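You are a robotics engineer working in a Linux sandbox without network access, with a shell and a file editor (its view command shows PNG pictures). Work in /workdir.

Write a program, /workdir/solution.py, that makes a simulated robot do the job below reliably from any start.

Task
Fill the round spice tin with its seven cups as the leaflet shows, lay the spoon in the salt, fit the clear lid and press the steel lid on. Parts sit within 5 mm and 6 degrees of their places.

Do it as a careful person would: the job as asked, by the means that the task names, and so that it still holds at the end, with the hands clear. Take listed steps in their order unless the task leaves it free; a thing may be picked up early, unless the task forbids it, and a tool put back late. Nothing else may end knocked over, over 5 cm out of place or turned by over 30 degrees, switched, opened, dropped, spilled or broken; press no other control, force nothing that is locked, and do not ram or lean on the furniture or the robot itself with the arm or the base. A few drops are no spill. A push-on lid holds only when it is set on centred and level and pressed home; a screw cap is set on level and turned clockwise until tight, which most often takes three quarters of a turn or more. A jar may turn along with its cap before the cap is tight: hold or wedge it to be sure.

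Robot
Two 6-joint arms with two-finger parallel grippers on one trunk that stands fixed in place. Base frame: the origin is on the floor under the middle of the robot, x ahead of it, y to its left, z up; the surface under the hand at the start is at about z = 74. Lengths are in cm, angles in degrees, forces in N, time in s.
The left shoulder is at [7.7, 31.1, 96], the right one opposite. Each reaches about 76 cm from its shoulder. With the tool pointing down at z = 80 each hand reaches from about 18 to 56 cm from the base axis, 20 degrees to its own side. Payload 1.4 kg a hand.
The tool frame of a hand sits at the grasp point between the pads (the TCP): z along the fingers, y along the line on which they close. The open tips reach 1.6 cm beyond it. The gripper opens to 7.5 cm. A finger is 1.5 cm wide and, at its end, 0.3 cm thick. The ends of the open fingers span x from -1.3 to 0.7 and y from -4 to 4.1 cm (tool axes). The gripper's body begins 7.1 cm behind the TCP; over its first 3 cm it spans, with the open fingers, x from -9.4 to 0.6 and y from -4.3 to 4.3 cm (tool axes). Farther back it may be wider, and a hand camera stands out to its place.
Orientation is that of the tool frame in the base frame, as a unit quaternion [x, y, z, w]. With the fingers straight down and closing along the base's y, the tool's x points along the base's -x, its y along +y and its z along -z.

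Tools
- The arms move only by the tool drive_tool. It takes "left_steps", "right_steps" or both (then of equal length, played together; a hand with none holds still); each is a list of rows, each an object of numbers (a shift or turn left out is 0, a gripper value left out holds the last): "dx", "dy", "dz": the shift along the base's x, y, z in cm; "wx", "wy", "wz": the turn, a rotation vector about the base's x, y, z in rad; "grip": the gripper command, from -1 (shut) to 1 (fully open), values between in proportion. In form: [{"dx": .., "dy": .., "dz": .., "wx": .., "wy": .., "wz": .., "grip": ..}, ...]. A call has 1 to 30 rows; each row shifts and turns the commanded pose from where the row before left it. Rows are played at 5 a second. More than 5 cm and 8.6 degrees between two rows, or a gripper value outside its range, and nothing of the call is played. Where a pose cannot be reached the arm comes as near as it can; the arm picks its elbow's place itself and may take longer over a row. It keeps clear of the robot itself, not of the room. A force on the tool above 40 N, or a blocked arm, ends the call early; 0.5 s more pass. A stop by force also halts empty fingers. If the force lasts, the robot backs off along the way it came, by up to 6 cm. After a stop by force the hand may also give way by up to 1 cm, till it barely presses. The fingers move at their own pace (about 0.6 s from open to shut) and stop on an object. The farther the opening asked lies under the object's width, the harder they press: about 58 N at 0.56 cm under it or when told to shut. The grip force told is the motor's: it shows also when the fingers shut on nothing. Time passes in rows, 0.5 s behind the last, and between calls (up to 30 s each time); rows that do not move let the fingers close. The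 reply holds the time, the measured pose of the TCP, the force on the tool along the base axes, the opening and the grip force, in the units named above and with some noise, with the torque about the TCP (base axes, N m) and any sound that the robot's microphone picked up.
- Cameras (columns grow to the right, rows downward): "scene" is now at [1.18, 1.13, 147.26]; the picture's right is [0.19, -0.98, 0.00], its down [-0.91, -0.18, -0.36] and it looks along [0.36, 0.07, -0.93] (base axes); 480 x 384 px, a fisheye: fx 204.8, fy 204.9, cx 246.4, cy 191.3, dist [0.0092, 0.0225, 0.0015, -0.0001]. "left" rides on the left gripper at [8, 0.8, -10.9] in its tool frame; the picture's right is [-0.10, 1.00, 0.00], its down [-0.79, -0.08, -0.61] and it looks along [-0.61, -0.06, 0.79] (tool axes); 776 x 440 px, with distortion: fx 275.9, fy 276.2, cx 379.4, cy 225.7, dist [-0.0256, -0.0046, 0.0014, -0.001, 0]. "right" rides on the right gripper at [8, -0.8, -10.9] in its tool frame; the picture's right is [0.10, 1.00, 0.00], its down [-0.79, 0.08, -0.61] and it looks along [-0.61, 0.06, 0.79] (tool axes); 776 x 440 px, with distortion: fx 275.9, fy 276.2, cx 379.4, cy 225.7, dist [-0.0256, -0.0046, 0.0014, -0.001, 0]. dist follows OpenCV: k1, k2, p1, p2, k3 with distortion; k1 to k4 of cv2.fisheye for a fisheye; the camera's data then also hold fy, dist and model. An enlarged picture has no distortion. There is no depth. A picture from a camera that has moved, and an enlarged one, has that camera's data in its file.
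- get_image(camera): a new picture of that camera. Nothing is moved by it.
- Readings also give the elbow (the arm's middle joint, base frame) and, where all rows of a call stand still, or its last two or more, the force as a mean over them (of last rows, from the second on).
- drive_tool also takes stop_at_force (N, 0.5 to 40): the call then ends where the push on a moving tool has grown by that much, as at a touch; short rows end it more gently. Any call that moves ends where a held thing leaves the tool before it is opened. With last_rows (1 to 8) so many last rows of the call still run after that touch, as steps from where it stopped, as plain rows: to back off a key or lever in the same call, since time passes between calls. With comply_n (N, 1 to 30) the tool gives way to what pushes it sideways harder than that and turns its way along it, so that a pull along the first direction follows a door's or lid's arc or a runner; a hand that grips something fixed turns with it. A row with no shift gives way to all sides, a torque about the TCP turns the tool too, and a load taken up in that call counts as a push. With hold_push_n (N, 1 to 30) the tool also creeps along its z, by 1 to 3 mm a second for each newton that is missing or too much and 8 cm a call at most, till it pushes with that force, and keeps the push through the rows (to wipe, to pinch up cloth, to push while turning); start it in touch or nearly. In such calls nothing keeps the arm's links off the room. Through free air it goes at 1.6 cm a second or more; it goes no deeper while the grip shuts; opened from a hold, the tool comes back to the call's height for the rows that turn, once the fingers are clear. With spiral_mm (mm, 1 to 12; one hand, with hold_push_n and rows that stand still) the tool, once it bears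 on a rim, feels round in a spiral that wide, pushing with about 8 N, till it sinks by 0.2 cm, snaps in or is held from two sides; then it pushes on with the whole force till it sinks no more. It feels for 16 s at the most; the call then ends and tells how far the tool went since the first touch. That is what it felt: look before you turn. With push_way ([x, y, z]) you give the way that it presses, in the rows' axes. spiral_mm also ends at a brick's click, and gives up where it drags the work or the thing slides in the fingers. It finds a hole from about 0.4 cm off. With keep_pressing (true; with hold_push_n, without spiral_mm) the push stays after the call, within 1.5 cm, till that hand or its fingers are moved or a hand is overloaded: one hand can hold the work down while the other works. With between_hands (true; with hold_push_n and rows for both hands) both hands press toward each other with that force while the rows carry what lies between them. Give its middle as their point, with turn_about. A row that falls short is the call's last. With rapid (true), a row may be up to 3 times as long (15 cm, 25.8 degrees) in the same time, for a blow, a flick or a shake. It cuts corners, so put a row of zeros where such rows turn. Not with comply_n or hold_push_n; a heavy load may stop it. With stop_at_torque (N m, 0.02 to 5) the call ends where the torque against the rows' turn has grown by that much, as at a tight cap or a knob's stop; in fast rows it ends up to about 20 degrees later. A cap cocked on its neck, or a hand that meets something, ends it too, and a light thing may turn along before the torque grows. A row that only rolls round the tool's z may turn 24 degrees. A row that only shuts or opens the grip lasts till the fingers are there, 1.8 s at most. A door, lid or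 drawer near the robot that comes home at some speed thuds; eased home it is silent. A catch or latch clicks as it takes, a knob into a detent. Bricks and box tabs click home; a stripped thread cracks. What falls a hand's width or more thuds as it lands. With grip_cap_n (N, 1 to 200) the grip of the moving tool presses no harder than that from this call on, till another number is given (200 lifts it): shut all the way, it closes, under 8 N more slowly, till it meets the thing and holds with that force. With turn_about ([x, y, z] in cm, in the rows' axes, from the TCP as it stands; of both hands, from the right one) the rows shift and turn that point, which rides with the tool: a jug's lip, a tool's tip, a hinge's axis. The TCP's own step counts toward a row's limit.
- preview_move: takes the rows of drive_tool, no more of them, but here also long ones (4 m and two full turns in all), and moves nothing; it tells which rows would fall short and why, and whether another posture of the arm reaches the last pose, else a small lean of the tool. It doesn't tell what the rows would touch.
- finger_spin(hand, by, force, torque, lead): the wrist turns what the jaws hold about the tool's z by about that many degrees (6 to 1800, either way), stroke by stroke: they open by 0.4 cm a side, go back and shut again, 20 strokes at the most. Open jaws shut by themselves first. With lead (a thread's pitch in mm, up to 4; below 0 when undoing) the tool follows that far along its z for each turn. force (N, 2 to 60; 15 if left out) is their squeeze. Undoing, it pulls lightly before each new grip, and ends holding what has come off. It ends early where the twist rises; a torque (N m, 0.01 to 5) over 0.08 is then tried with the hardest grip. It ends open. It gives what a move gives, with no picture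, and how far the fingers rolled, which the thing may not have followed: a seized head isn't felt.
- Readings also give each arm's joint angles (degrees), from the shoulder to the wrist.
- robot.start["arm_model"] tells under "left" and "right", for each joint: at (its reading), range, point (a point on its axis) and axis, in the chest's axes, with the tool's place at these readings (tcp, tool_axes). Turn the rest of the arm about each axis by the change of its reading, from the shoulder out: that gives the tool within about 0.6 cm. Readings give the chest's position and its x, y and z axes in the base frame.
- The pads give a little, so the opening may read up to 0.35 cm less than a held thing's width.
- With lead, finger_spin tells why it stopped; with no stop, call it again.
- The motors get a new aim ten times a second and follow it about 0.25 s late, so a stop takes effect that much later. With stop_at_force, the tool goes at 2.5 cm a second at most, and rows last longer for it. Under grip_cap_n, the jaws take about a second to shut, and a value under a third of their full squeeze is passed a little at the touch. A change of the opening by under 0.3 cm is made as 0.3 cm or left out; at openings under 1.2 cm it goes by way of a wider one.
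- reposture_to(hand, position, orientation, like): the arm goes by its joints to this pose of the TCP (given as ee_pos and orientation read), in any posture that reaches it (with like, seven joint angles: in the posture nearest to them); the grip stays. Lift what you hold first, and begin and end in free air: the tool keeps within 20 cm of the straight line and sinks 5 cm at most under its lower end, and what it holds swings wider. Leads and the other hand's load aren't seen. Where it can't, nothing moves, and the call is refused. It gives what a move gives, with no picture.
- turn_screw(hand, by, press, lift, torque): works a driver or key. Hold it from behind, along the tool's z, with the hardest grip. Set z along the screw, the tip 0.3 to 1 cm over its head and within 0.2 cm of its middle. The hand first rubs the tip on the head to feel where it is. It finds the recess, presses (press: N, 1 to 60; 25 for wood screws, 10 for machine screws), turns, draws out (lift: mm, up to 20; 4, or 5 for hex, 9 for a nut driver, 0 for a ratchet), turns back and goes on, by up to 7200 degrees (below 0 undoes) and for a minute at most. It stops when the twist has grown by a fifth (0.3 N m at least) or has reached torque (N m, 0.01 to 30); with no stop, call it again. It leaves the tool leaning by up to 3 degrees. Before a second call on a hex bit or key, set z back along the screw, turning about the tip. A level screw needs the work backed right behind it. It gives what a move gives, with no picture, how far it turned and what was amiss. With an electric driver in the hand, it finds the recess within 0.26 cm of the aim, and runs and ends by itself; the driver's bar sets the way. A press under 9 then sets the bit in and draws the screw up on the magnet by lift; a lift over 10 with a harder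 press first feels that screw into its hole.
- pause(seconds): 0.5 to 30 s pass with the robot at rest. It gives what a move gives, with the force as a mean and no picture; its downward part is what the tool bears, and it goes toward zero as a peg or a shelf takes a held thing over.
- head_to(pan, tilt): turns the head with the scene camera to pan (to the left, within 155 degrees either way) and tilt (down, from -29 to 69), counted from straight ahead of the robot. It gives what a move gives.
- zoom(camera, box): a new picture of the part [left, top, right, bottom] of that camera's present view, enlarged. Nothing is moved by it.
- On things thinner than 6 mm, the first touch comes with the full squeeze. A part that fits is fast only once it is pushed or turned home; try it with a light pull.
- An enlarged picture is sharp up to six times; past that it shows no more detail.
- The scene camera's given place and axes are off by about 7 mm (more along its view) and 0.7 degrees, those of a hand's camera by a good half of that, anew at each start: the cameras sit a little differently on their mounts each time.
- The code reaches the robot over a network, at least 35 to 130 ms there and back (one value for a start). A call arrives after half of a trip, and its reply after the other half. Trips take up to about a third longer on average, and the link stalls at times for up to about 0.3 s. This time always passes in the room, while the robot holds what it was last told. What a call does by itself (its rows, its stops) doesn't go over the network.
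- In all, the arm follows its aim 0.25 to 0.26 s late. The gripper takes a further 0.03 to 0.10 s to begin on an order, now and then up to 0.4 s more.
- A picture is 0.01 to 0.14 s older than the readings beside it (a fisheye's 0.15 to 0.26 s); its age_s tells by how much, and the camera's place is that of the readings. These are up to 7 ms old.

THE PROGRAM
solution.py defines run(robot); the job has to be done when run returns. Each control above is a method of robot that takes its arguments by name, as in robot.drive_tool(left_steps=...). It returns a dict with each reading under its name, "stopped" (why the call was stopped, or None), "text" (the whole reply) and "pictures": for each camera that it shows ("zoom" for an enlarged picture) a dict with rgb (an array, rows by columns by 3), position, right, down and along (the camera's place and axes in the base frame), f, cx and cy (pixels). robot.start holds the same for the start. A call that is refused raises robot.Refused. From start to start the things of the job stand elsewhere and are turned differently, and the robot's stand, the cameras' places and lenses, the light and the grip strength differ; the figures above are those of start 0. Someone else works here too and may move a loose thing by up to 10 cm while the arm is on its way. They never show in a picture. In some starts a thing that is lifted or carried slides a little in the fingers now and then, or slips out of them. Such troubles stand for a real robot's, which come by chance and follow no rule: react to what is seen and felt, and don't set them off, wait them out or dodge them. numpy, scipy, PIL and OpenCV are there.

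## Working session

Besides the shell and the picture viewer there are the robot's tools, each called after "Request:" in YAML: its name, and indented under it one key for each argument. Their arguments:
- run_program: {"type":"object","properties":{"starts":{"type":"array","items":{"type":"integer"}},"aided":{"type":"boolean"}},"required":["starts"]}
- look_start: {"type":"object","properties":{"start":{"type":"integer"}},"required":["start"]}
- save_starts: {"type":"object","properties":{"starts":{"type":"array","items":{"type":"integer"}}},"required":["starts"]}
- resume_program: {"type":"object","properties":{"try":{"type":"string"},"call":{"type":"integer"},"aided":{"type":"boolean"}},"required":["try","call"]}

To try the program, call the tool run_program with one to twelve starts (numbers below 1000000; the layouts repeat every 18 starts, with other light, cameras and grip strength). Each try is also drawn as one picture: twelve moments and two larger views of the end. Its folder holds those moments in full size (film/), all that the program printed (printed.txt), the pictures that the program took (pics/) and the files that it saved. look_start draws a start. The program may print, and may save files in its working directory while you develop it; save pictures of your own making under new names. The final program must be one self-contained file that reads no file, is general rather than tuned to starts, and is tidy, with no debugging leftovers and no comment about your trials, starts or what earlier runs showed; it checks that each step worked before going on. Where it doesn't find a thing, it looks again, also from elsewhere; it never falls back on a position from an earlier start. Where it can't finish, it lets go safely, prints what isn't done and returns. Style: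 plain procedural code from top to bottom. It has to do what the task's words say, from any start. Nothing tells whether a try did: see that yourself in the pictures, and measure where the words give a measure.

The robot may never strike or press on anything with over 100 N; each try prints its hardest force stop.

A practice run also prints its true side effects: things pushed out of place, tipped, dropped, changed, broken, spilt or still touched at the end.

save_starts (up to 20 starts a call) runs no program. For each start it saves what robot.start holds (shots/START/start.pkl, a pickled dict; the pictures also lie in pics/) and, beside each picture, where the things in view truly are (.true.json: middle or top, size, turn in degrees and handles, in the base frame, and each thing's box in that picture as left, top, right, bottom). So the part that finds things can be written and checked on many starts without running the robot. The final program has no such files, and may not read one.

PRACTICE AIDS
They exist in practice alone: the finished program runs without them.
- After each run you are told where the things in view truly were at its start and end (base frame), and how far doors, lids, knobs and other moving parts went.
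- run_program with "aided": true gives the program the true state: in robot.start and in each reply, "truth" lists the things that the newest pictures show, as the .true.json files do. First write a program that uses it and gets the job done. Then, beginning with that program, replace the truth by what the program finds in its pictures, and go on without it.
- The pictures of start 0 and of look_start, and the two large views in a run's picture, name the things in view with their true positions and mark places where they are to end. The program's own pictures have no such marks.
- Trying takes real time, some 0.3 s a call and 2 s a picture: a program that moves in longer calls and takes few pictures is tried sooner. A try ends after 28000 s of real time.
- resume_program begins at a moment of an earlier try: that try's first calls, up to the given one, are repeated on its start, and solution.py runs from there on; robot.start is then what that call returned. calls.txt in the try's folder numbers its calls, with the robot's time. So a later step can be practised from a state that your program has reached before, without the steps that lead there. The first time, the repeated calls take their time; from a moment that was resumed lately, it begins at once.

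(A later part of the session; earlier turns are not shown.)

```bash
cd /workdir && cat src/50_handle.py src/60_cups.py src/90_run.py
```

```text
# ---------------------------------------------------------------- taking and setting down

def pose_over(arm, station, height):
    return tool_pose(arm["hold"], station["centre"] + height * UP, station["rot"])


def settle(w, arm, station, height, within, look):
    """Look and set the hand right till it is at this height over a station. Gives up where that does
    no good, as when the hand pushes the thing that it steers by."""
    for looks in range(4):
        if not look(height):
            return False
        off = off_by(arm, *pose_over(arm, station, height))
        dbg("stage", height, off, "est", held_thing(arm)["centre"])  #DBG
        truth(w)  #DBG
        if off < 1.4 * within:
            break
        if looks and off > 0.35 + 2 * within or not go(w, arm, *pose_over(arm, station, height), within):
            return False
    return True


def approach(w, arm, station, stages, look):
    """Come down to a station in stages (height, accuracy), settling at each."""
    for height, within in stages:
        pos, rot = pose_over(arm, station, height)
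        above = pos + UP * max(pose_of(arm)[0][2] - pos[2], 0)
        if not (go(w, arm, above, rot, 2 * within) and creep(w, arm, pos, rot, 0.7 + height / 5)
                and settle(w, arm, station, height, within, look)):
            return False
    return True


def looks_down_on(arm, thing):
    """Whether the hand's camera is high enough not to see a thing's top edge-on."""
    pos, rot = pose_of(arm)
    return (pos + rot @ arm["eye"])[2] > thing["centre"][2] + 2.5


def locate_nearby(w, arm, thing):
    """Tie the hand's pose anew to a thing that it has come close to, as long as the camera can."""
    return not looks_down_on(arm, thing) or locate(w, arm, thing, 0.8, 4) or locate(w, arm, thing, 2.0, 8)


def look_into_tin(w, arm, rot):
    """Bring the hand over the tin, where its camera sees the whole rim, and find the tin."""
    if not travel(w, arm, w["tin"]["centre"] - rot[:, 2] * 7.5 / -rot[2, 2], rot):
        return False
    if not locate(w, arm, tin_and_cups(w, arm), 3.5, 8):
        return False
    arm["offsets"].append(arm["offset"])
    return True


def lies_inside(w, thing):
    return in_tin(w, thing["centre"]) and thing["centre"][2] < w["tin"]["centre"][2] - 0.5


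def feel_ground(w, arm, thing):
    """A small thing's picture tells its distance poorly. Touch the ground beside it with the open
    fingers, and set the hand's pose right along the line of sight."""
    pos, rot = pose_of(arm)
    sight = unit(thing["centre"] - pos - rot @ arm["eye"])
    push_down(w, arm, 2, 16)
    pos, rot = pose_of(arm)
    tips = pos + finger_points(arm["gap"]) @ rot.T
    grounds = [TABLE_Z + BOARD_H * (beyond_board(w, tips) < edge) for edge in (-0.4, 0.4)]
    error = min(((tips[:, 2] - ground).min() for ground in grounds), key=abs)
    dbg("FELT", error, (sight * sight[2] + 0.1 * UP) / (sight[2] ** 2 + 0.1), w["reply"][arm["hand"] + "_ft_force"])  #DBG
    if abs(error) < 1.3:
        arm["offset"] = arm["offset"] - error * (sight * sight[2] + 0.1 * UP) / (sight[2] ** 2 + 0.1)
    rise(w, arm, 1.0, 0.5)


def reach_for(w, move, thing):
    """Bring the open fingers to either side of a thing. Tells whether they got there."""
    station, arm, inside = move["start"], w[move["hold"]["hand"]], lies_inside(w, thing)
    arm["hold"] = move["hold"]
    pos, rot = pose_over(arm, station, 0)
    park(w, w[arm["other"]])
    if not (look_into_tin(w, arm, rot) if inside else travel(w, arm, pos + 7 * UP, rot)):
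        return False
    if len(arm["fingers"]) < 4 and arm["gap"] > OPEN - 0.3:
        sight_fingers(w, arm)
    if not (inside or locate(w, arm, thing, 3.5, 9)):
        return False
    set_gap(w, arm, arm["hold"]["width"] + station["spare"])
    if not approach(w, arm, station, ((4.4, 0.1), (1.7, 0.1)) if inside else ((3.5, 0.3), (1.6, 0.12)),
                    lambda height: locate_nearby(w, arm, tin_and_cups(w, arm) if inside else thing)):
        return False
    if station.get("by_touch"):
        feel_ground(w, arm, thing)
        go(w, arm, pos + 0.6 * UP, rot, 0.08)
    arm["offsets"].append(arm["offset"])
    creep(w, arm, pos, rot)
    miss = (pos - pose_of(arm)[0]) @ rot
    arm["hold"] = dict(arm["hold"], centre=arm["hold"]["centre"] + miss * [1, 0, 1])
    return size(miss) < 0.6


def take(w, move, thing, force):
    """Grip a thing and lift it clear. Tells whether the hand holds it."""
    arm, inside = w[move["hold"]["hand"]], lies_inside(w, thing)
    w["failed"].append((move["hold"], thing["centre"]))
    if not reach_for(w, move, thing):
        return False
    set_gap(w, arm, 0, force)
    arm.update(loaded=True, source=move["start"])
    truth(w)  #DBG
    if not (holding(arm) and rise(w, arm, 1.4) and rise(w, arm, 6 if inside else 3, 1.5)):
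        return False
    truth(w)  #DBG
    w["failed"] = []
    if not inside:
        forget_sightings(arm)
    return sight_held(w, arm)


def let_go(w, arm, station):
    """Open the fingers and draw the hand straight up."""
    if arm["loaded"]:
        arm["loaded"] = False
        set_gap(w, arm, arm["hold"]["width"] + station["spare"])
    truth(w)  #DBG
    if arm["pos"][2] < HIGH - 4:
        rise(w, arm, 1.4)
        rise(w, arm, HIGH - 3.5 - arm["pos"][2], 1.5)
    truth(w)  #DBG


def set_in_tin(w, arm, station, stages, lead=ZERO):
    """Lower the held thing to just above its place in the tin, or as near as the fingers find room.
    It comes down from a point that lies lead beside the place. Tells whether it got there."""
    def look(height):
        return locate_nearby(w, arm, tin_and_cups(w, arm)) and (height < stages[-1][0] + 0.1 or sight_held(w, arm))

    if not (look_into_tin(w, arm, pose_over(arm, station, 0)[1]) and sight_held(w, arm)):
        return False
    short, rated = max(((short, rate(w, [arm["hold"]], dict(station, centre=station["place"] + short * UP)))
                        for short in np.arange(0.15, 1.4, 0.1)),
                       key=lambda option: min(option[1]["room"][0], 0.25) - 0.1 * option[0])
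    station = dict(station, centre=station["place"], rot=rated["rots"][0])
    dbg("room now", rated["room"][0], "short", short, bearing(station["rot"][:, 0]))  #DBG
    if rated["room"][0] < -0.3 or not approach(w, arm, dict(station, centre=station["place"] + lead), stages, look):
        return False
    pos, rot = pose_over(arm, station, short)
    if creep(w, arm, pos, rot, 0.5):
        settle(w, arm, station, short, 0.08, look)
    dbg("down", pose_of(arm)[0] - pos, "est", held_thing(arm)["centre"])  #DBG
    truth(w)  #DBG
    return pose_of(arm)[0][2] - pos[2] < 0.7


def set_on_ground(w, arm, station):
    """Stand the held thing at a free spot, feeling for the ground."""
    forget_sightings(arm)
    if travel(w, arm, *pose_over(arm, station, 2.2)) and holding(arm):
        push_down(w, arm, 2, 16)
    dbg("ground", pose_of(arm)[0] - pose_over(arm, station, 0)[0], w["reply"]["text"][:200].replace("\n", "|"))  #DBG
    truth(w)  #DBG


def find_tin_again(w, arm):
    """Carry the load aside and look for the tin, which may have been moved. Tells how far it went."""
    before, side = w["tin"]["centre"], np.sign(arm["shoulder"][1])
    inside = [cup for cup in w["cups"].values() if in_tin(w, cup["centre"])]
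    aside, rot = before + [-8, 30 * side, 10], pose_of(arm)[1]
    rise(w, arm, max(HIGH - 2 - arm["pos"][2], 0.1))
    travel(w, arm, aside, spin(bearing(aside - arm["shoulder"]) - yaw_of(rot)) @ rot)
    survey(w)
    for cup in inside:
        cup["centre"] = cup["centre"] + w["tin"]["centre"] - before
    dbg("TIN AGAIN", w["tin"]["centre"] - before)  #DBG
    return w["tin"]["centre"] - before


def deliver(w, move, stops, put, *how):
    """Set the held thing down where the move ends; if that fails twice, on a free spot. Then let go."""
    arm, end = w[move["hold"]["hand"]], move["end"]
    for _ in range(2 * ("place" in end)):
        if put(w, arm, end, *how) or not holding(arm):
            return let_go(w, arm, end)
        shift = find_tin_again(w, arm)
        end = dict(end, centre=end["centre"] + shift, place=end["place"] + shift)
    if "place" in end:
        dbg("FALLBACK")  #DBG
        end = max((rate(w, [arm["hold"]], stop) for stop in stops or [move["start"]]),
                  key=lambda stop: stop["room"][0] + apart(stop["centre"], w["tin"]["centre"]) / 50)
        end["rot"] = end["rots"][0]
    set_on_ground(w, arm, end)
    let_go(w, arm, end)


# ---------------------------------------------------------------- the cups

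CUP_HOLDS = [new_hold("cup", hand, 2 * CUP_R, pitch, grip_point(pitch, inset, 0.9))
             for hand in HANDS for pitch in range(0, 65, 5) for inset in (0.25, 0.6, 0.95)]
SLIDE_HOLDS = [new_hold("cup", hand, SPREAD, pitch, grip_point(pitch, 0.8 - pitch / 57, 0.7))
               for hand in HANDS for pitch in range(10, 60, 5)]


def place_of(w, name):
    """Where the middle of a cup's rim belongs."""
    middle = w["tin"]["centre"] - (TIN_H - TIN_FLOOR - CUP_H) * UP
    return middle + RING_R * heading(RING[name]) if name in RING else middle


def roomiest_near(w, place):
    """The place, shifted a little away from a cup that stands too near it."""
    options = place + np.array([[x, y, 0] for x in np.linspace(-0.2, 0.2, 21) for y in np.linspace(-0.2, 0.2, 21)])
    gaps = [TIN_R - TIN_WALL - CUP_R - np.linalg.norm(level(options - w["tin"]["centre"]), axis=1)]
    gaps += [np.linalg.norm(level(options - cup["centre"]), axis=1) - 2 * CUP_R for cup in w["cups"].values()]
    return options[np.argmax(np.minimum(np.min(gaps, 0), 0.25) - 0.5 * np.linalg.norm(options - place, axis=1))]


def cup_station(w, centre, rot=np.eye(3)):
    return new_station(centre, any_heading(rot), 0.45 if in_tin(w, centre) else OPEN - 2 * CUP_R)


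def move_cup(w, name):
    """Take a cup to its place, or to a spot from which another grip can take it there."""
    cup = w["cups"].pop(name)
    place, stops = roomiest_near(w, place_of(w, name)), free_stops(w, CUP_R, CUP_H, 2)
    end = dict(cup_station(w, place + 0.3 * UP), place=place)
    if rate(w, CUP_HOLDS, end)["room"].max() < 0.18:
        end["centre"] = place + 1.1 * UP
    move = plan_move(w, CUP_HOLDS, cup_station(w, cup["centre"], cup["rot"]), end, stops)
    show_move(w, name + " cup", move)  #DBG
    w["cups"][name] = cup
    taken = take(w, move, cup, 20)
    del w["cups"][name]
    if taken:
        deliver(w, move, stops, set_in_tin, ((7.4, 0.15), (4.7, 0.1), (1.7, 0.1)))
    else:
        let_go(w, w[move["hold"]["hand"]], move["start"])


def slide_cup(w, name):
    """Slide a cup in the tin the last few millimetres, with the fingertips spread just inside its rim
    and, if the spoon lies in it, to either side of that."""
    cup, turns = w["cups"].pop(name), any_heading(np.eye(3))
    if w["spoon"] and apart(w["spoon"]["centre"], cup["centre"]) < CUP_R:
        turns = turns[np.abs(turns[:, :, 0] @ w["spoon"]["rot"][:, 0]) > 0.92]
    start = rate(w, SLIDE_HOLDS, new_station(cup["centre"], turns, 0))
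    move = best_move(SLIDE_HOLDS, dict(start, spare=-1.0), dict(start, centre=place_of(w, name)))
    show_move(w, name + " cup", move)  #DBG
    arm, w["cups"][name] = w[move["hold"]["hand"]], cup
    w["slides"][name] += 1
    reached = reach_for(w, move, cup)
    del w["cups"][name]
    if reached:
        set_gap(w, arm, SPREAD)
        truth(w)  #DBG
        settle(w, arm, move["end"], 0, 0.06, lambda height: locate_nearby(w, arm, tin_and_cups(w, arm)))
        set_gap(w, arm, SPREAD - 1.0)
    let_go(w, arm, start)


def stands_within(w, name, distance):
    cup = w["cups"][name]
    return tilt_of(cup) < 6 and apart(cup["centre"], place_of(w, name)) < distance


def first_astray(w):
    """The first cup that isn't in its place; one that is barely so is worth two slides."""
    dbg("SURVEY", w["tin"]["centre"], "%.2f" % w["tin"]["cover"], *["%s %s %.2f" % (n[:3], (c["centre"] - place_of(w, n))[:2], c.get("cover", 0)) for n, c in w["cups"].items() if in_tin(w, c["centre"])])  #DBG
    return next((name for name in CUPS if not stands_within(w, name, 0.27 if w["slides"][name] < 2 else 0.45)), None)


def fill_tin(w):
    """Put the cups in, in the leaflet's order, looking over all of them after each move."""
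    moves = dict.fromkeys(CUPS, 0)
    survey(w, lambda w, plan: find_cups(w, plan) and find_spoon(w, plan))
    while len(w["cups"]) == len(CUPS):
        name = first_astray(w)
        if not name:
            return True
        moves[name] += 1
        if moves[name] > 8:
            break
        if stands_within(w, name, 2.0):
            slide_cup(w, name)
        else:
            move_cup(w, name)
        survey(w, find_cups)
    return False


# ---------------------------------------------------------------- the job

def truth(w):  #DBG
    T = {t["name"]: t for t in w["reply"].get("truth", [])}  #DBG
    w.setdefault("T", {}).update(T)  #DBG
    if w.get("now") in T and "round spice tin" in w["T"]:  #DBG
        t, tin = T[w["now"]], w["T"]["round spice tin"]  #DBG
        dbg("   truth", np.array(t["centre"]) - tin["centre"] + w["tin"]["centre"] + ({"little spice spoon": 0.45, "clear inner lid": -0.65, "spice tin lid": -0.25}.get(w["now"], 2) - 3.4) * UP - (1.15 * heading(t["yaw"]) if "spoon" in w["now"] else 0), t["tilt"], t["yaw"], "tin", tin["centre"])  #DBG
def show_move(w, name, move):  #DBG
    w["now"], h = name, move["hold"]  #DBG
    dbg("====", name, h["hand"], "pitch %.0f yaw %.0f w %.1f" % (np.degrees(np.arcsin(-h["rot"][0, 2])), yaw_of(h["rot"].T), h["width"]), h["centre"], "room %.2f" % move["room"], move["start"]["centre"], "%.0f" % bearing(move["start"]["rot"][:, 0]), "->", move["end"]["centre"], "%.0f" % bearing(move["end"]["rot"][:, 0]), "TIN" if in_tin(w, move["end"]["centre"]) else "STOP")  #DBG
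def new_world(robot):
    """All that the program knows: both arms, the cameras and the things as last seen."""
    w = {"robot": robot, "lens": dict(robot.start["pictures"]), "head": None, "cups": {}, "spoon": None,
         "failed": [], "no spoon": [], "slides": dict.fromkeys(CUPS, 0), "snapped": False}
    WW["w"] = w  #DBG
    for hand in HANDS:
        w[hand] = read_arm(robot.start["arm_model"][hand], np.array(robot.start["chest position"]))
    note(w, robot.start)
    for hand, other in zip(HANDS, HANDS[::-1]):
        arm, picture = w[hand], w["lens"][hand]
        eye = (picture["position"] - arm["pos"]) @ arm["rot"]
        arm.update(hand=hand, other=other, parked=False, loaded=False,
                   offset=ZERO, tilt=np.eye(3), offsets=[ZERO], slack=np.zeros(6),
                   fingers=[], eye=eye, eye_as_read=eye, axes=camera_axes(picture) @ arm["rot"])
    return w


def clear_hands(w):
    """Set down what a hand still holds where it took it from, and take both hands out of the way."""
    for hand in HANDS:
        arm = w[hand]
        if arm["loaded"]:
            set_on_ground(w, arm, arm["source"])
            let_go(w, arm, arm["source"])
        park(w, arm)


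def run(robot):
    """Do the steps in their order, each only once the one before is seen to have worked."""
    w = new_world(robot)
    steps = {"the cups in the tin": fill_tin, "the spoon in the salt": lay_spoon,
             "the clear lid fitted": fit_clear_lid, "the steel lid pressed on": fit_steel_lid}
    undone = list(steps)
    try:
        for name, step in steps.items():
            if not step(w):
                break
            undone.remove(name)
    except robot.Refused as refusal:
        print("The robot refused a call:", refusal)
    clear_hands(w)
    print("Not done: " + ", ".join(undone) if undone else "Done.")
```

```bash
cd /workdir && cat src/70_spoon.py src/80_lids.py
```

```text
# ---------------------------------------------------------------- the spoon

SPOON_MIDDLE = np.array([(HANDLE_END - BOWL_R) / 2, 0, 0])
# With the bowl behind the fingers a picture can't tell the spoon's distance, so its depth in them is kept.
BOWL_HIDDEN = {"slides": np.array([0.6, 0.15, 0.04, 0, 7, 0])}
SPOON_HOLDS = [new_hold("spoon", hand, 2 * HANDLE_HALF, pitch, np.array([0, 0, END_Z - depth]), yaw,
                        np.array([2.2, 0, 0]), odd=(0.5 - depth) * 1.2 + yaw / 2000) | sight
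               for hand in HANDS for yaw, sight in ((0, {}), (180, BOWL_HIDDEN))
               for pitch in range(-10, 50, 5) for depth in (0.5, 0.3)]
END_HOLDS = [new_hold("spoon", hand, BOWL_R + HANDLE_END, pitch, np.array([x, 0, END_Z - 0.5]), yaw, SPOON_MIDDLE)
             for hand in HANDS for yaw in (-90, 90) for pitch in range(-30, 50, 5) for x in (-0.1, 0.3)]
BOWL_HOLDS = [new_hold("spoon", hand, 2 * BOWL_R, pitch, np.array([0, 0, END_Z - 0.6]), yaw, odd=0.35)
              for hand in HANDS for yaw in (-150, -30, 0, 30, 150, 180) for pitch in range(-40, 50, 10)]


def spoon_place(w):
    """The station where the spoon lies in the middle of the salt."""
    place = w["cups"]["salt"]["centre"] - SALT_DEPTH * UP + SPOON_H * UP - spin(SPOON_BEARING) @ SPOON_MIDDLE
    return dict(new_station(place, spin(SPOON_BEARING), 0.7), place=place)


def come_to_rest(w, spoon):
    """The spoon, slid along the head camera's line of sight to where it rests on the table or the board.
    Away from the board's edge it lies flat."""
    eye, on_board = w["lens"]["scene"]["position"] - w["head_error"], beyond_board(w, outline_of(spoon)[:, 0]) < 0
    if tilt_of(spoon) < 16 and on_board.all() == on_board.any():
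        spoon = dict(spoon, rot=spin(bearing(spoon["rot"][:, 0])))
    for z in np.arange(TABLE_Z, TABLE_Z + 4, 0.05):
        centre = eye + (spoon["centre"] - eye) * (z - eye[2]) / (spoon["centre"][2] - eye[2])
        points = outline_of(dict(spoon, centre=centre))[:, 0]
        if (points[:, 2] > TABLE_Z + BOARD_H * (beyond_board(w, points) < -0.3) - 0.1).all():
            break
    return dict(spoon, centre=centre)


def spoon_viewpoints(w, spoon):
    """Up to four (arm, position, turn) from which a hand's camera sees the spoon, each from another side.
    Those that look along the handle come first."""
    looks, offs = [hold for hold in SPOON_HOLDS[::2] if 14 < angle(hold["rot"][2], -UP) < 41], np.arange(-80, 81, 20)
    station = new_station(spoon["centre"] + 5.5 * UP, [spin(bearing(spoon["rot"][:, 0]) + off) for off in offs], 6)
    rooms, chosen = rate(w, looks, station)["rooms"], []
    scores = np.minimum(rooms, 0.3) - np.abs(offs) / 150 - [[abs(look["rot"][0, 2] + 0.5) / 2] for look in looks]
    for k, j in zip(*np.unravel_index(np.argsort(-scores, axis=None), scores.shape)):
        pos, rot = tool_pose(looks[k], station["centre"], station["turns"][j])
        if rooms[k, j] > 0 and all(angle(rot[:, 1], other[:, 1]) > 35 for _, _, other in chosen):
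            chosen.append((w[looks[k]["hand"]], pos, rot))
    return chosen[:4]


def study_spoon(w, spoon):
    """The spoon with its tilt, which only a hand's camera can tell; None if that doesn't find it."""
    yaw = bearing(spoon["rot"][:, 0])
    for arm, pos, rot in spoon_viewpoints(w, spoon):
        dbg("study", arm["hand"], wrap(yaw_of(rot) - yaw), angle(rot[:, 2], -UP))  #DBG
        park(w, w[arm["other"]])
        if not travel(w, arm, pos, rot):
            return None
        if len(arm["fingers"]) < 4:
            sight_fingers(w, arm)
        view = hand_view(w, arm, around(spoon, (3, 3, 2, 0, 0, 0)))
        bowls = [bowl for bowl in grey_patches(view, spoon["centre"], 8) if apart(bowl, spoon["centre"]) < 4]
        seen = fit_spoon(view, bowls[:2], (yaw - 12, yaw + 12), 1.8)
        if seen:
            spoon = come_to_rest(w, dict(seen, centre=spoon["centre"]))
            correct(arm, dict(seen, rot=spoon["rot"]), spoon)
            dbg("spoon", spoon["centre"] + spoon["rot"] @ (SPOON_MIDDLE - 0.45 * UP), "yaw", bearing(spoon["rot"][:, 0]), "pitch/roll", np.degrees(np.arcsin(spoon["rot"][2, :2])))  #DBG
            return spoon
    w["no spoon"].append(spoon["centre"])
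    return None


def move_spoon(w):
    """Take the spoon to the salt, or first lay it where another grip can take it there."""
    spoon, w["spoon"] = w["spoon"], None
    inside = in_tin(w, spoon["centre"])
    spoon = spoon if inside else study_spoon(w, spoon)
    if not spoon:
        return
    stops = free_stops(w, HANDLE_END, SPOON_H, 1.6)
    start = dict(new_station(spoon["centre"], spoon["rot"], 0.9 if inside else 1.8), by_touch=not inside)
    awkward = bool(w["failed"]) or tilt_of(spoon) > 20 or rate(w, SPOON_HOLDS, start)["room"].max() < 0.15
    move = plan_move(w, SPOON_HOLDS + (END_HOLDS + BOWL_HOLDS) * int(awkward), start, spoon_place(w), stops)
    show_move(w, "little spice spoon", move)  #DBG
    if take(w, move, spoon, 15):
        deliver(w, move, stops, set_in_tin, ((4.8, 0.15), (2.4, 0.1)), -0.2 * heading(SPOON_BEARING))
    else:
        let_go(w, w[move["hold"]["hand"]], start)


def find_spoon_again(w, plan):
    """Find the spoon at its place; else in the salt, maybe caught on the rim by either end; else outside."""
    if not find_cups(w, plan):
        return False
    place, salt = spoon_place(w), w["cups"]["salt"]["centre"] + (SPOON_H - SALT_DEPTH) * UP
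    spoon = fit_thing(plan, new_thing("spoon", place["place"], place["turns"][0]), (0.6, 0.6, 0.1, 0, 0, 14))
    dbg("flat?", spoon["cover"], spoon["centre"] - place["place"], bearing(spoon["rot"][:, 0]))  #DBG
    if spoon["cover"] < 0.6 or not lies_right(spoon, w["cups"]["salt"]):
        guesses = [new_thing("spoon", salt + lift * UP - (SPOON_MIDDLE[0] - out) * heading(yaw),
                             spin(yaw) @ turn([0, pitch, 0]))
                   for yaw in range(0, 360, 30)
                   for pitch, lift, out in ((0, 0, 0), (-0.5, 0.2, 0.5), (0.45, 1.5, -0.9))]
        spoon = best_fit(plan, guesses, (0.6, 0.7, 0.1, 5, 6, 18), 0.68)
        dbg("in salt?", *([spoon["cover"], spoon["centre"] - place["place"], bearing(spoon["rot"][:, 0]), tilt_of(spoon)] if spoon else []))  #DBG
    w["spoon"] = spoon
    return bool(spoon) or find_spoon(w, plan)


def lies_right(spoon, under):
    """Whether the spoon lies level, turned as the leaflet shows, and centred on the thing under it."""
    middle = spoon["centre"] + spoon["rot"] @ SPOON_MIDDLE
    return (apart(middle, under["centre"]) < 0.4 and tilt_of(spoon) < 12
            and abs(wrap(bearing(spoon["rot"][:, 0]) - SPOON_BEARING)) < 5)


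def lay_spoon(w):
    """Lay the spoon in the salt, looking after each move, and slide back any cup that this has pushed."""
    for moves_left in range(10, -1, -1):
        if not survey(w, find_spoon_again):
            break
        astray = first_astray(w)
        if not astray and lies_right(w["spoon"], w["tin"]):
            return True
        if not moves_left:
            break
        if astray and lies_right(w["spoon"], w["cups"]["salt"]):
            slide_cup(w, astray)
        else:
            move_spoon(w)
    return False


# ---------------------------------------------------------------- the lids

def lid_place(w, kind):
    """The station where a lid rests in or on the tin."""
    place = w["tin"]["centre"] + LIDS[kind]["home"] * UP
    return dict(new_station(place, any_heading(np.eye(3)), 2), place=place)


def fit_at_any_depth(view, thing, reach, tilt, least):
    """The thing as the head camera shows it, sought at several depths along the line of sight."""
    heights = thing["centre"][2] + np.linspace(-reach, reach, int(4 * reach) + 1)
    best = best_fit(view, [slid_to(view, thing, z) for z in heights], (reach, reach, 0.3, tilt, tilt, 0), 0)
    if not best:
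        return None
    heights = best["centre"][2] + np.array([-0.5, 0, 0.5])
    return best_fit(view, [slid_to(view, best, z) for z in heights], (0.5, 0.5, 0.3, 2, 2, 0), least)


def locate_lid(w, arm, high):
    """Tie the hand's pose to the head camera's picture of the held lid, which hides the tin from the
    hand's camera; from high up, also see that the tin is still there. Tells whether all was seen."""
    lid, (reach, tilt) = held_thing(arm), (2, 9) if high else (0.5, 3)
    view = scene_view(w, np.r_[around(lid, (reach + 0.5,) * 3 + (0, 0, 0)), around(w["tin"], (1, 1, 1, 0, 0, 0))])
    seen = fit_at_any_depth(view, lid, reach, tilt, 0.55)
    tin = fit_thing(view, w["tin"], (1, 1, 0, 0, 0, 0))
    dbg("lid seen", seen and seen["cover"], "tin", tin["cover"], tin["centre"] - w["tin"]["centre"])  #DBG
    if not (holding(arm) and seen) or high and (tin["cover"] < 0.25 or apart(tin["centre"], w["tin"]["centre"]) > 0.3):
        return False
    correct(arm, dict(lid, rot=swing(UP, lid["rot"][:, 2])), dict(seen, rot=swing(UP, seen["rot"][:, 2])))
    return True


def press_home(w, arm):
    """Press on the held lid, step by step harder till it snaps or the tin slides, and ease off again.
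    The push leans toward the shoulder, since the soft arm bends outward under it."""
    start = arm["pos"]
    way = -unit(UP + 0.2 * unit(level(start - arm["shoulder"])))
    for force in (8, 12, 17, 23, 30):
        push_down(w, arm, force, 14, way)
        dbg("PRESS", force, w["reply"][arm["hand"] + "_ft_force"], held_thing(arm)["centre"] - w["tin"]["centre"])  #DBG
        if w["snapped"] and force > 8 or apart(arm["pos"], start) > 0.8:
            break
    push_down(w, arm, 2, 28, way)
    dbg("PRESS", 2, w["reply"][arm["hand"] + "_ft_force"], held_thing(arm)["centre"] - w["tin"]["centre"])  #DBG
    truth(w)  #DBG


def set_on_rim(w, arm, station):
    """Bring the held steel lid centred and level over the tin, lower it and press it home. If its skirt
    catches on the rim, that tells its height, and so how far it is off. Tells whether it went on."""
    rated = rate(w, [arm["hold"]], station)
    station = dict(station, rot=rated["rots"][0])
    if rated["room"][0] < -0.3 or not (travel(w, arm, *pose_over(arm, station, 6.5)) and sight_held(w, arm)):
        return False
    if not approach(w, arm, station, ((6.5, 0.4), (3.3, 0.08)), lambda height: locate_lid(w, arm, height > 5)):
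        return False
    for _ in range(4):
        go(w, arm, *pose_over(arm, station, 1.5), 0.08)
        truth(w)  #DBG
        creep(w, arm, *pose_over(arm, station, -0.1), 0.45)
        if not locate_lid(w, arm, False):
            break
        lid = held_thing(arm)
        highest = lid["centre"][2] - station["place"][2] + TIN_R * size(level(lid["rot"][:, 2]))
        dbg("lid down", lid["centre"] - station["place"], np.degrees(lid["rot"][:2, 2]), highest, w["reply"][arm["hand"] + "_ft_force"])  #DBG
        truth(w)  #DBG
        if w["snapped"] or highest < SKIRT_OVERLAP - 0.3:
            press_home(w, arm)
            return True
        sight = lid["centre"] - w["lens"]["scene"]["position"]
        arm["offset"] = arm["offset"] + (SKIRT_OVERLAP - highest) * sight / sight[2]
    return False


def lid_on_tin(w, kind):
    """The lid as the head camera shows it on the tin, or None."""
    for hand in HANDS:
        park(w, w[hand])
    lid = new_thing(kind, lid_place(w, kind)["place"])
    view = scene_view(w, around(lid, (4, 4, 3, 0, 0, 0)))
    lid = (best_fit(view, [lid], (0.6, 0.6, 0.3, 2, 2, 0), 0.6)
           or fit_at_any_depth(view, dict(lid, centre=lid["centre"] + UP), 2.5, 12, 0.5))
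    dbg("ON TIN", *([lid["cover"], lid["centre"] - lid_place(w, kind)["place"], tilt_of(lid), has_knob(view, lid, kind)] if lid else []))  #DBG
    return lid if lid and has_knob(view, lid, kind) else None


def lid_holds(kind):
    return [new_hold(kind, hand, KNOB_WIDTH, pitch, grip_point(pitch, 0.7, 1.1), at=LIDS[kind]["knob"] * UP,
                     odd=pitch / 200) for hand in HANDS for pitch in range(0, 45, 5)]


def move_lid(w, kind, lid, put, *how):
    """Take a lid by its knob and put it on the tin."""
    start = new_station(lid["centre"], any_heading(lid["rot"]), 3)
    move = plan_move(w, lid_holds(kind), start, lid_place(w, kind), [])
    show_move(w, {"clear lid": "clear inner lid", "steel lid": "spice tin lid"}[kind], move)  #DBG
    if take(w, move, lid, 45):
        deliver(w, move, [], put, *how)
    else:
        let_go(w, w[move["hold"]["hand"]], start)


def fit_clear_lid(w):
    """Put the clear lid in, till it is seen to lie level on the cups."""
    lid = None
    for _ in range(5):
        if not lid and not survey(w, find_lid, "clear lid"):
            break
        move_lid(w, "clear lid", lid or w["clear lid"], set_in_tin, ((6.5, 0.2), (3.3, 0.1)))
        lid = lid_on_tin(w, "clear lid")
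        if lid and size(lid["centre"] - lid_place(w, "clear lid")["place"]) < 0.85 and tilt_of(lid) < 2:
            return True
    return False


def fit_steel_lid(w):
    """Put the steel lid on, till it is heard to snap home and seen to lie level."""
    lid, w["snapped"] = None, False
    for _ in range(5):
        if not lid and not survey(w, find_lid, "steel lid"):
            break
        move_lid(w, "steel lid", lid or w["steel lid"], set_on_rim)
        lid = lid_on_tin(w, "steel lid")
        if w["snapped"]:
            return bool(lid) and tilt_of(lid) < 2.5
    return False
```

```bash
cd /workdir && cp -r src old/src_v10 && python3 build.py --lib && ls /tmp/plans.pkl && python3 t48.py && cat build.py ed.py && cat src/05_dbg.txt && cat src/40_plan.py | sed -n 1,130p
```

```text
/tmp/plans.pkl
ring mean [ 4.5  -0.48 -0.04] sd [0.09 0.08 0.02] min [ 4.29 -0.67 -0.08] max [ 4.68 -0.35 -0.01]
table mean [0.05 0.01 0.  ] sd [0.03 0.02 0.01] min [-0.   -0.02 -0.01] max [0.13 0.07 0.01]
board mean [ 0.24 -0.04 -0.08] sd [0.05 0.03 0.  ] min [ 0.14 -0.14 -0.09] max [ 0.37 -0.01 -0.07]
leaf mean [ 0.55  0.41 -0.  ] sd [0.09 0.03 0.  ] min [ 0.35  0.31 -0.01] max [0.67 0.46 0.01]
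mat mean [ 0.26  0.59 -0.01] sd [0.03 0.03 0.01] min [ 0.22  0.48 -0.02] max [0.33 0.64 0.01]
all mean [-0.04  0.19 -0.  ] sd [0.05 0.06 0.  ] min [-0.13  0.05 -0.01] max [0.05 0.27 0.01]
[(-0.6700000166893005, 90003), (-0.6299999952316284, 18), (-0.6200000047683716, 67), (-0.6100000143051147, 78), (-0.5799999833106995, 38), (-0.5699999928474426, 2), (-0.5600000023841858, 4), (-0.5600000023841858, 6), (-0.5400000214576721, 37), (-0.5400000214576721, 47), (-0.5400000214576721, 60), (-0.5400000214576721, 66), (-0.5400000214576721, 74), (-0.5299999713897705, 13), (-0.5299999713897705, 88), (-0.5199999809265137, 80), (-0.5099999904632568, 3), (-0.5099999904632568, 57), (-0.5, 27), (-0.5, 29), (-0.5, 59), (-0.49000000953674316, 56), (-0.49000000953674316, 63), (-0.47999998927116394, 28), (-0.47999998927116394, 61), (-0.4699999988079071, 87), (-0.46000000834465027, 0), (-0.44999998807907104, 42), (-0.44999998807907104, 48), (-0.44999998807907104, 86), (-0.4399999976158142, 19), (-0.4399999976158142, 22), (-0.4399999976158142, 83), (-0.4300000071525574, 25), (-0.4300000071525574, 41), (-0.4300000071525574, 76), (-0.41999998688697815, 89), (-0.38999998569488525, 84), (-0.3799999952316284, 46), (-0.3799999952316284, 55), (-0.3799999952316284, 64), (-0.3700000047683716, 72), (-0.36000001430511475, 26), (-0.3499999940395355, 40), (-0.3499999940395355, 82)]
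import sys,glob,re
final='--final' in sys.argv
extra=[a for a in sys.argv[1:] if a.endswith('.py')]
s=''.join(open(f).read() for f in sorted(glob.glob('src/*.py')))
if final:
    s='\n'.join(l for l in s.split('\n') if '#DBG' not in l)
else:
    s+=''.join('\n\n'+open(f).read() for f in extra)
    s=s.replace('def run(robot):','def real_run(robot):')+'\n\n'+open('src/05_dbg.txt').read()
open('lib.py' if '--lib' in sys.argv else 'solution.py','w').write(s)
def sub(f,a,b):
    f='/workdir/src/'+f
    s=open(f).read(); assert s.count(a)==1,(f,a,s.count(a)); open(f,'w').write(s.replace(a,b))
def redo(f,name,new):
    """replace a whole top-level function"""
    f='/workdir/src/'+f
    s=open(f).read(); i=s.index('def '+name+'('); j=s.find('\n\n\n',i)
    open(f,'w').write(s[:i]+new.strip('\n')+(s[j:] if j>0 else '\n'))
import pickle, time, traceback
np.set_printoptions(precision=2, suppress=True, linewidth=220)
VIEWS = []
LOG = []
WW = {}
def keep(view):
    view["marks"] = []
    d = {k: x for k, x in view.items() if k not in ('tones', 'rgb', 'edges')}
    d['jpg'] = cv2.imencode('.jpg', view['rgb'], [cv2.IMWRITE_JPEG_QUALITY, 93, cv2.IMWRITE_JPEG_SAMPLING_FACTOR, cv2.IMWRITE_JPEG_SAMPLING_FACTOR_444])[1]
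    VIEWS.append(d)
def dbg(*a):
    t = WW['w']['reply']['time'] if WW and 'reply' in WW['w'] else 0
    LOG.append('%6.1f v%-3d ' % (t, len(VIEWS)) + ' '.join(('%.2f' % x if isinstance(x, float) else str(x)) for x in a))
    with open('log.txt', 'a') as f: f.write(LOG[-1] + '\n')
def dump():
    pickle.dump(VIEWS, open('views.pkl', 'wb'))
MODEL = {'left': {'at': [-33.03, 5.07, 0.0, 101.58, 72.81, 90.42, -33.05], 'range': [[-148.0, 173.0], [-88.0, 118.0], [0.0, 0.0], [2.0, 175.0], [-88.0, 88.0], [2.0, 178.0], [-118.0, 118.0]], 'point': [[6.0, 30.0, -4.09], [7.68, 31.09, 0.0], [7.68, 31.09, 0.0], [9.63, 32.36, 26.3], [30.75, 46.09, 25.02], [34.12, 48.28, 17.66], [30.83, 46.17, 14.09]], 'axis': [[0.0, 0.0, -1.0], [-0.545, 0.8384, 0.0], [0.0, 0.0, 0.0], [-0.545, 0.8384, 0.0], [-0.545, 0.8384, 0.0], [0.8384, 0.545, 0.0094], [-0.0039, -0.0112, 0.9999]], 'slides': [False, False, False, False, False, False, False], 'tcp': [26.48, 46.32, 0.98], 'tool_axes': [[-1.0, 0.0003, -0.0039], [0.0003, 0.9999, 0.0112], [0.0039, 0.0112, -0.9999]]}, 'right': {'at': [31.77, 17.0, 0.0, 87.02, 75.86, 89.55, 31.88], 'range': [[-148.0, 173.0], [-88.0, 118.0], [0.0, 0.0], [2.0, 175.0], [-88.0, 88.0], [2.0, 178.0], [-118.0, 118.0]], 'point': [[6.0, -30.0, -4.09], [7.7, -28.94, 0.0], [7.7, -28.94, 0.0], [14.26, -24.88, 25.25], [35.71, -11.6, 25.13], [39.08, -9.52, 17.74], [35.71, -11.57, 14.2]], 'axis': [[0.0, 0.0, 1.0], [-0.5265, 0.8502, 0.0], [0.0, 0.0, 0.0], [-0.5265, 0.8502, 0.0], [-0.5265, 0.8502, 0.0], [-0.8502, -0.5265, -0.002], [-0.0025, 0.0078, -1.0]], 'slides': [False, False, False, False, False, False, False], 'tcp': [31.28, -11.46, 1.11], 'tool_axes': [[-1.0, 0.0019, 0.0025], [0.002, 1.0, 0.0078], [-0.0025, 0.0078, -1.0]]}}
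class Patched:
    def __init__(self, robot):
        self.r = robot
        pics = {}
        for c in ("scene", "left", "right"):
            reply = robot.get_image(camera=c); pics[c] = reply["pictures"][c]
        self.start = dict(robot.start, **robot.pause(seconds=0.5))
        self.start.update(arm_model=MODEL, pictures=pics)
    def __getattr__(self, k): return getattr(self.r, k)
def run(robot):
    try:
        if "arm_model" not in robot.start or len(robot.start.get("pictures", {})) < 3: robot = Patched(robot)
        real_run(robot)
    except BaseException:
        dbg(traceback.format_exc()); print(traceback.format_exc()[-900:])
    import resource
    dbg('END', 'mem', resource.getrusage(resource.RUSAGE_SELF).ru_maxrss // 1024, 'cpu', time.process_time())
    dump()


# ---------------------------------------------------------------- choosing a grip
# A hold is a thing as it lies in a hand's tool axes. A station is a place where a thing is taken or
# set down: its "centre", the "turns" that it may have there and the fingers' "spare" opening.
# A station in or on the tin also has the thing's final "place".

def new_hold(kind, hand, width, pitch, point, yaw=0, at=ZERO, odd=0):
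    """The hold with this point of the tool at a point of the thing, and the tool so pitched and turned.
    odd: how much room, in cm, it must gain to be worth choosing."""
    rot = tool_turn(yaw, pitch).T
    return dict(new_thing(kind, point - rot @ at, rot), hand=hand, width=width, pivot=at,
                odd=odd + ((pitch - 15) / 80) ** 2)


def new_station(centre, turns, spare):
    return {"centre": centre, "turns": np.reshape(turns, (-1, 3, 3)), "spare": spare}


def grip_point(pitch, inset, depth):
    """The point, in tool axes, that lies depth above the fingers' ends and inset from their straight edge."""
    return np.array([EDGE_X - inset, 0, END_Z]) + depth * UP @ tool_turn(0, pitch)


def tool_pose(hold, centre, rot):
    """The tool's pose that has a held thing at this pose."""
    tool = rot @ hold["rot"].T
    return centre - tool @ hold["centre"], tool


def any_heading(rot):
    return swing(UP, rot[:, 2]) @ np.array([spin(yaw) for yaw in range(-180, 180, 5)])


def finger_points(gap):
    """Points on the outer faces of both fingers."""
    return np.array([[x, side * (gap / 2 + finger_thickness(back)), END_Z - back]
                     for back in (0, 0.45, 0.9, 1.3, 1.8, 2.3, 2.7, 3.1, 3.6, 4.4, 5.5, 7) for side in (-1, 1)
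                     for x in np.linspace(EDGE_X, EDGE_X - max(END_WIDTH + WIDENS * back, 1.5), 3 if back < 2 else 5)])


CAMERA_POINTS = [[x, y, z] for x in (7.3, 10.1) for y in (-2, 0, 2) for z in (-13.2, -11.8, -10.4)]
BODY_POINTS = np.array([[x, y, z] for x in (-9.4, -6, -3, 0.6) for y in (-4.3, 0, 4.3) for z in (-7.1, -10)]
                       + CAMERA_POINTS)


def obstacles(w, at):
    """What the hand must miss near a place: (top's centre, inner radius, outer radius, margin).
    A wall round the place counts as thick, so that no finger can straddle it."""
    within = in_tin(w, at)
    things = [(w["tin"]["centre"], TIN_R - 0.18, TIN_R, 0.1 if within else 0.8)]
    things += [(cup["centre"] + CUP_R * size(level(cup["rot"][:, 2])) * UP, CUP_R - CUP_WALL, CUP_R,
                0 if within and in_tin(w, cup["centre"]) else 0.6) for cup in w["cups"].values()]
    return [(top, inner, outer + 1.5, margin) if apart(top, at) < outer else (top, -9, outer, margin)
            for top, inner, outer, margin in things if apart(top, at) < outer + 17]


def distance_to(beside, above):
    return np.where((beside > 0) & (above > 0), np.hypot(beside, above), np.maximum(beside, above)).min(1)


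def ease(w, arm, pos, rot, hand, things):
    """How much room, in cm, each pose leaves to the things, the trunk and the ends of the arm's reach.
    The camera must also stay where the trunk doesn't block its view."""
    error = usual_offset(arm)
    reach = np.minimum(inverse(arm, pos - error, rot)[1], inverse(arm, pos - error + 5 * UP, rot)[1] + 3)
    result, near = (reach - 8) / 30 - 9 * (reach < 1), reach >= 1
    points = np.float32(pos[near, None] + hand @ rot[near].transpose(0, 2, 1))
    height, ahead = points[..., 2] - TABLE_Z, points[..., 0] - error[0] - TRUNK_X
    rooms = [result[near], height[:, -len(BODY_POINTS):].min(1) - BOARD_H - 1, height.min(1) + 0.4,
             distance_to(beyond_board(w, points), height - BOARD_H) + 0.4,
             (distance_to(ahead, height - TRUNK_H) - 1.8) / 3, (ahead[:, -len(CAMERA_POINTS):].min(1) + 1.5) / 3]
    for top, inner, outer, margin in things:
        out = np.hypot(points[..., 0] - top[0], points[..., 1] - top[1])
        rooms.append(distance_to(np.maximum(out - outer, inner - out), points[..., 2] - top[2]) - margin)
    result[near] = np.min(rooms, 0)
    return result


def rate(w, holds, station):
    """The station, with the room that each hold leaves in each turn, and with each hold's best turn."""
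    things, rooms, best = obstacles(w, station["centre"]), [], []
    for hold in holds:
        arm, hand = w[hold["hand"]], np.r_[finger_points(hold["width"] + station["spare"]), BODY_POINTS]
        pos, rot = tool_pose(hold, station["centre"], station["turns"])
        rooms.append(ease(w, arm, pos, rot, hand, things))
        straight_wrist = rot[:, :, 1] @ np.cross(UP, unit(pos[0] - arm["shoulder"]))
        best.append(np.argmax(np.minimum(rooms[-1], 0.8) + straight_wrist / 50))
    rooms = np.array(rooms)
    return dict(station, rooms=rooms, room=np.minimum(rooms[range(len(holds)), best], 0.6), rots=station["turns"][best])


def free_stops(w, radius, height, spare):
    """Stations where a thing of this radius and height can stand clear of the others."""
    others = [(cup["centre"], CUP_R) for cup in w["cups"].values()] + [(w["tin"]["centre"], TIN_R)]
    if w["spoon"]:
        others.append((w["spoon"]["centre"], HANDLE_END))
    return [new_station(spot + height * UP, any_heading(np.eye(3)), spare) for spot in w["spots"]
            if all(apart(spot, centre) > radius + r + 1.8 for centre, r in others)]


def best_move(holds, start, end):
    """The hold that leaves most room at both of two rated stations, with those stations and that room."""
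    room = np.minimum(start["room"], end["room"])
    k = np.argmax(room + 2 * np.minimum(room, 0) - [hold["odd"] for hold in holds])
    return {"hold": holds[k], "room": room[k],
            "start": dict(start, rot=start["rots"][k]), "end": dict(end, rot=end["rots"][k])}


def plan_move(w, holds, start, end, stops):
    """The move from start to end or, if no one grip suits both, to the best stop on the way.
    Grips like one that has failed at this start count for less."""
    failed = [hold for hold, centre in w["failed"] if apart(centre, start["centre"]) < 1]
    start, end = rate(w, holds, start), rate(w, holds, end)
    start["room"] -= [0.4 * sum(hold["hand"] == bad["hand"] and size(hold["rot"] - bad["rot"]) < 0.3 for bad in failed)
                      for hold in holds]
    move = best_move(holds, start, end)
    room = move["room"] + 0.1
    if room < min(start["room"].max(), end["room"].max(), 0.3):
        for stop in sorted(stops, key=lambda stop: apart(stop["centre"], end["centre"])):
            stop = rate(w, holds, stop)
            if holds[0]["turns"][2]:
                legs = [np.minimum(stop["rooms"], other["room"][:, None]).max(0) for other in (start, end)]
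                suits = sum(np.roll(np.minimum(*legs), k) for k in range(-4, 5))
                stop = rate(w, holds, dict(stop, turns=stop["turns"][[suits.argmax()]]))
            first = best_move(holds, start, stop)
            least = np.sort([first["room"], best_move(holds, stop, end)["room"]]) @ [0.9, 0.1]
            if least > room:
                move, room = first, least + 0.03
    return move
```

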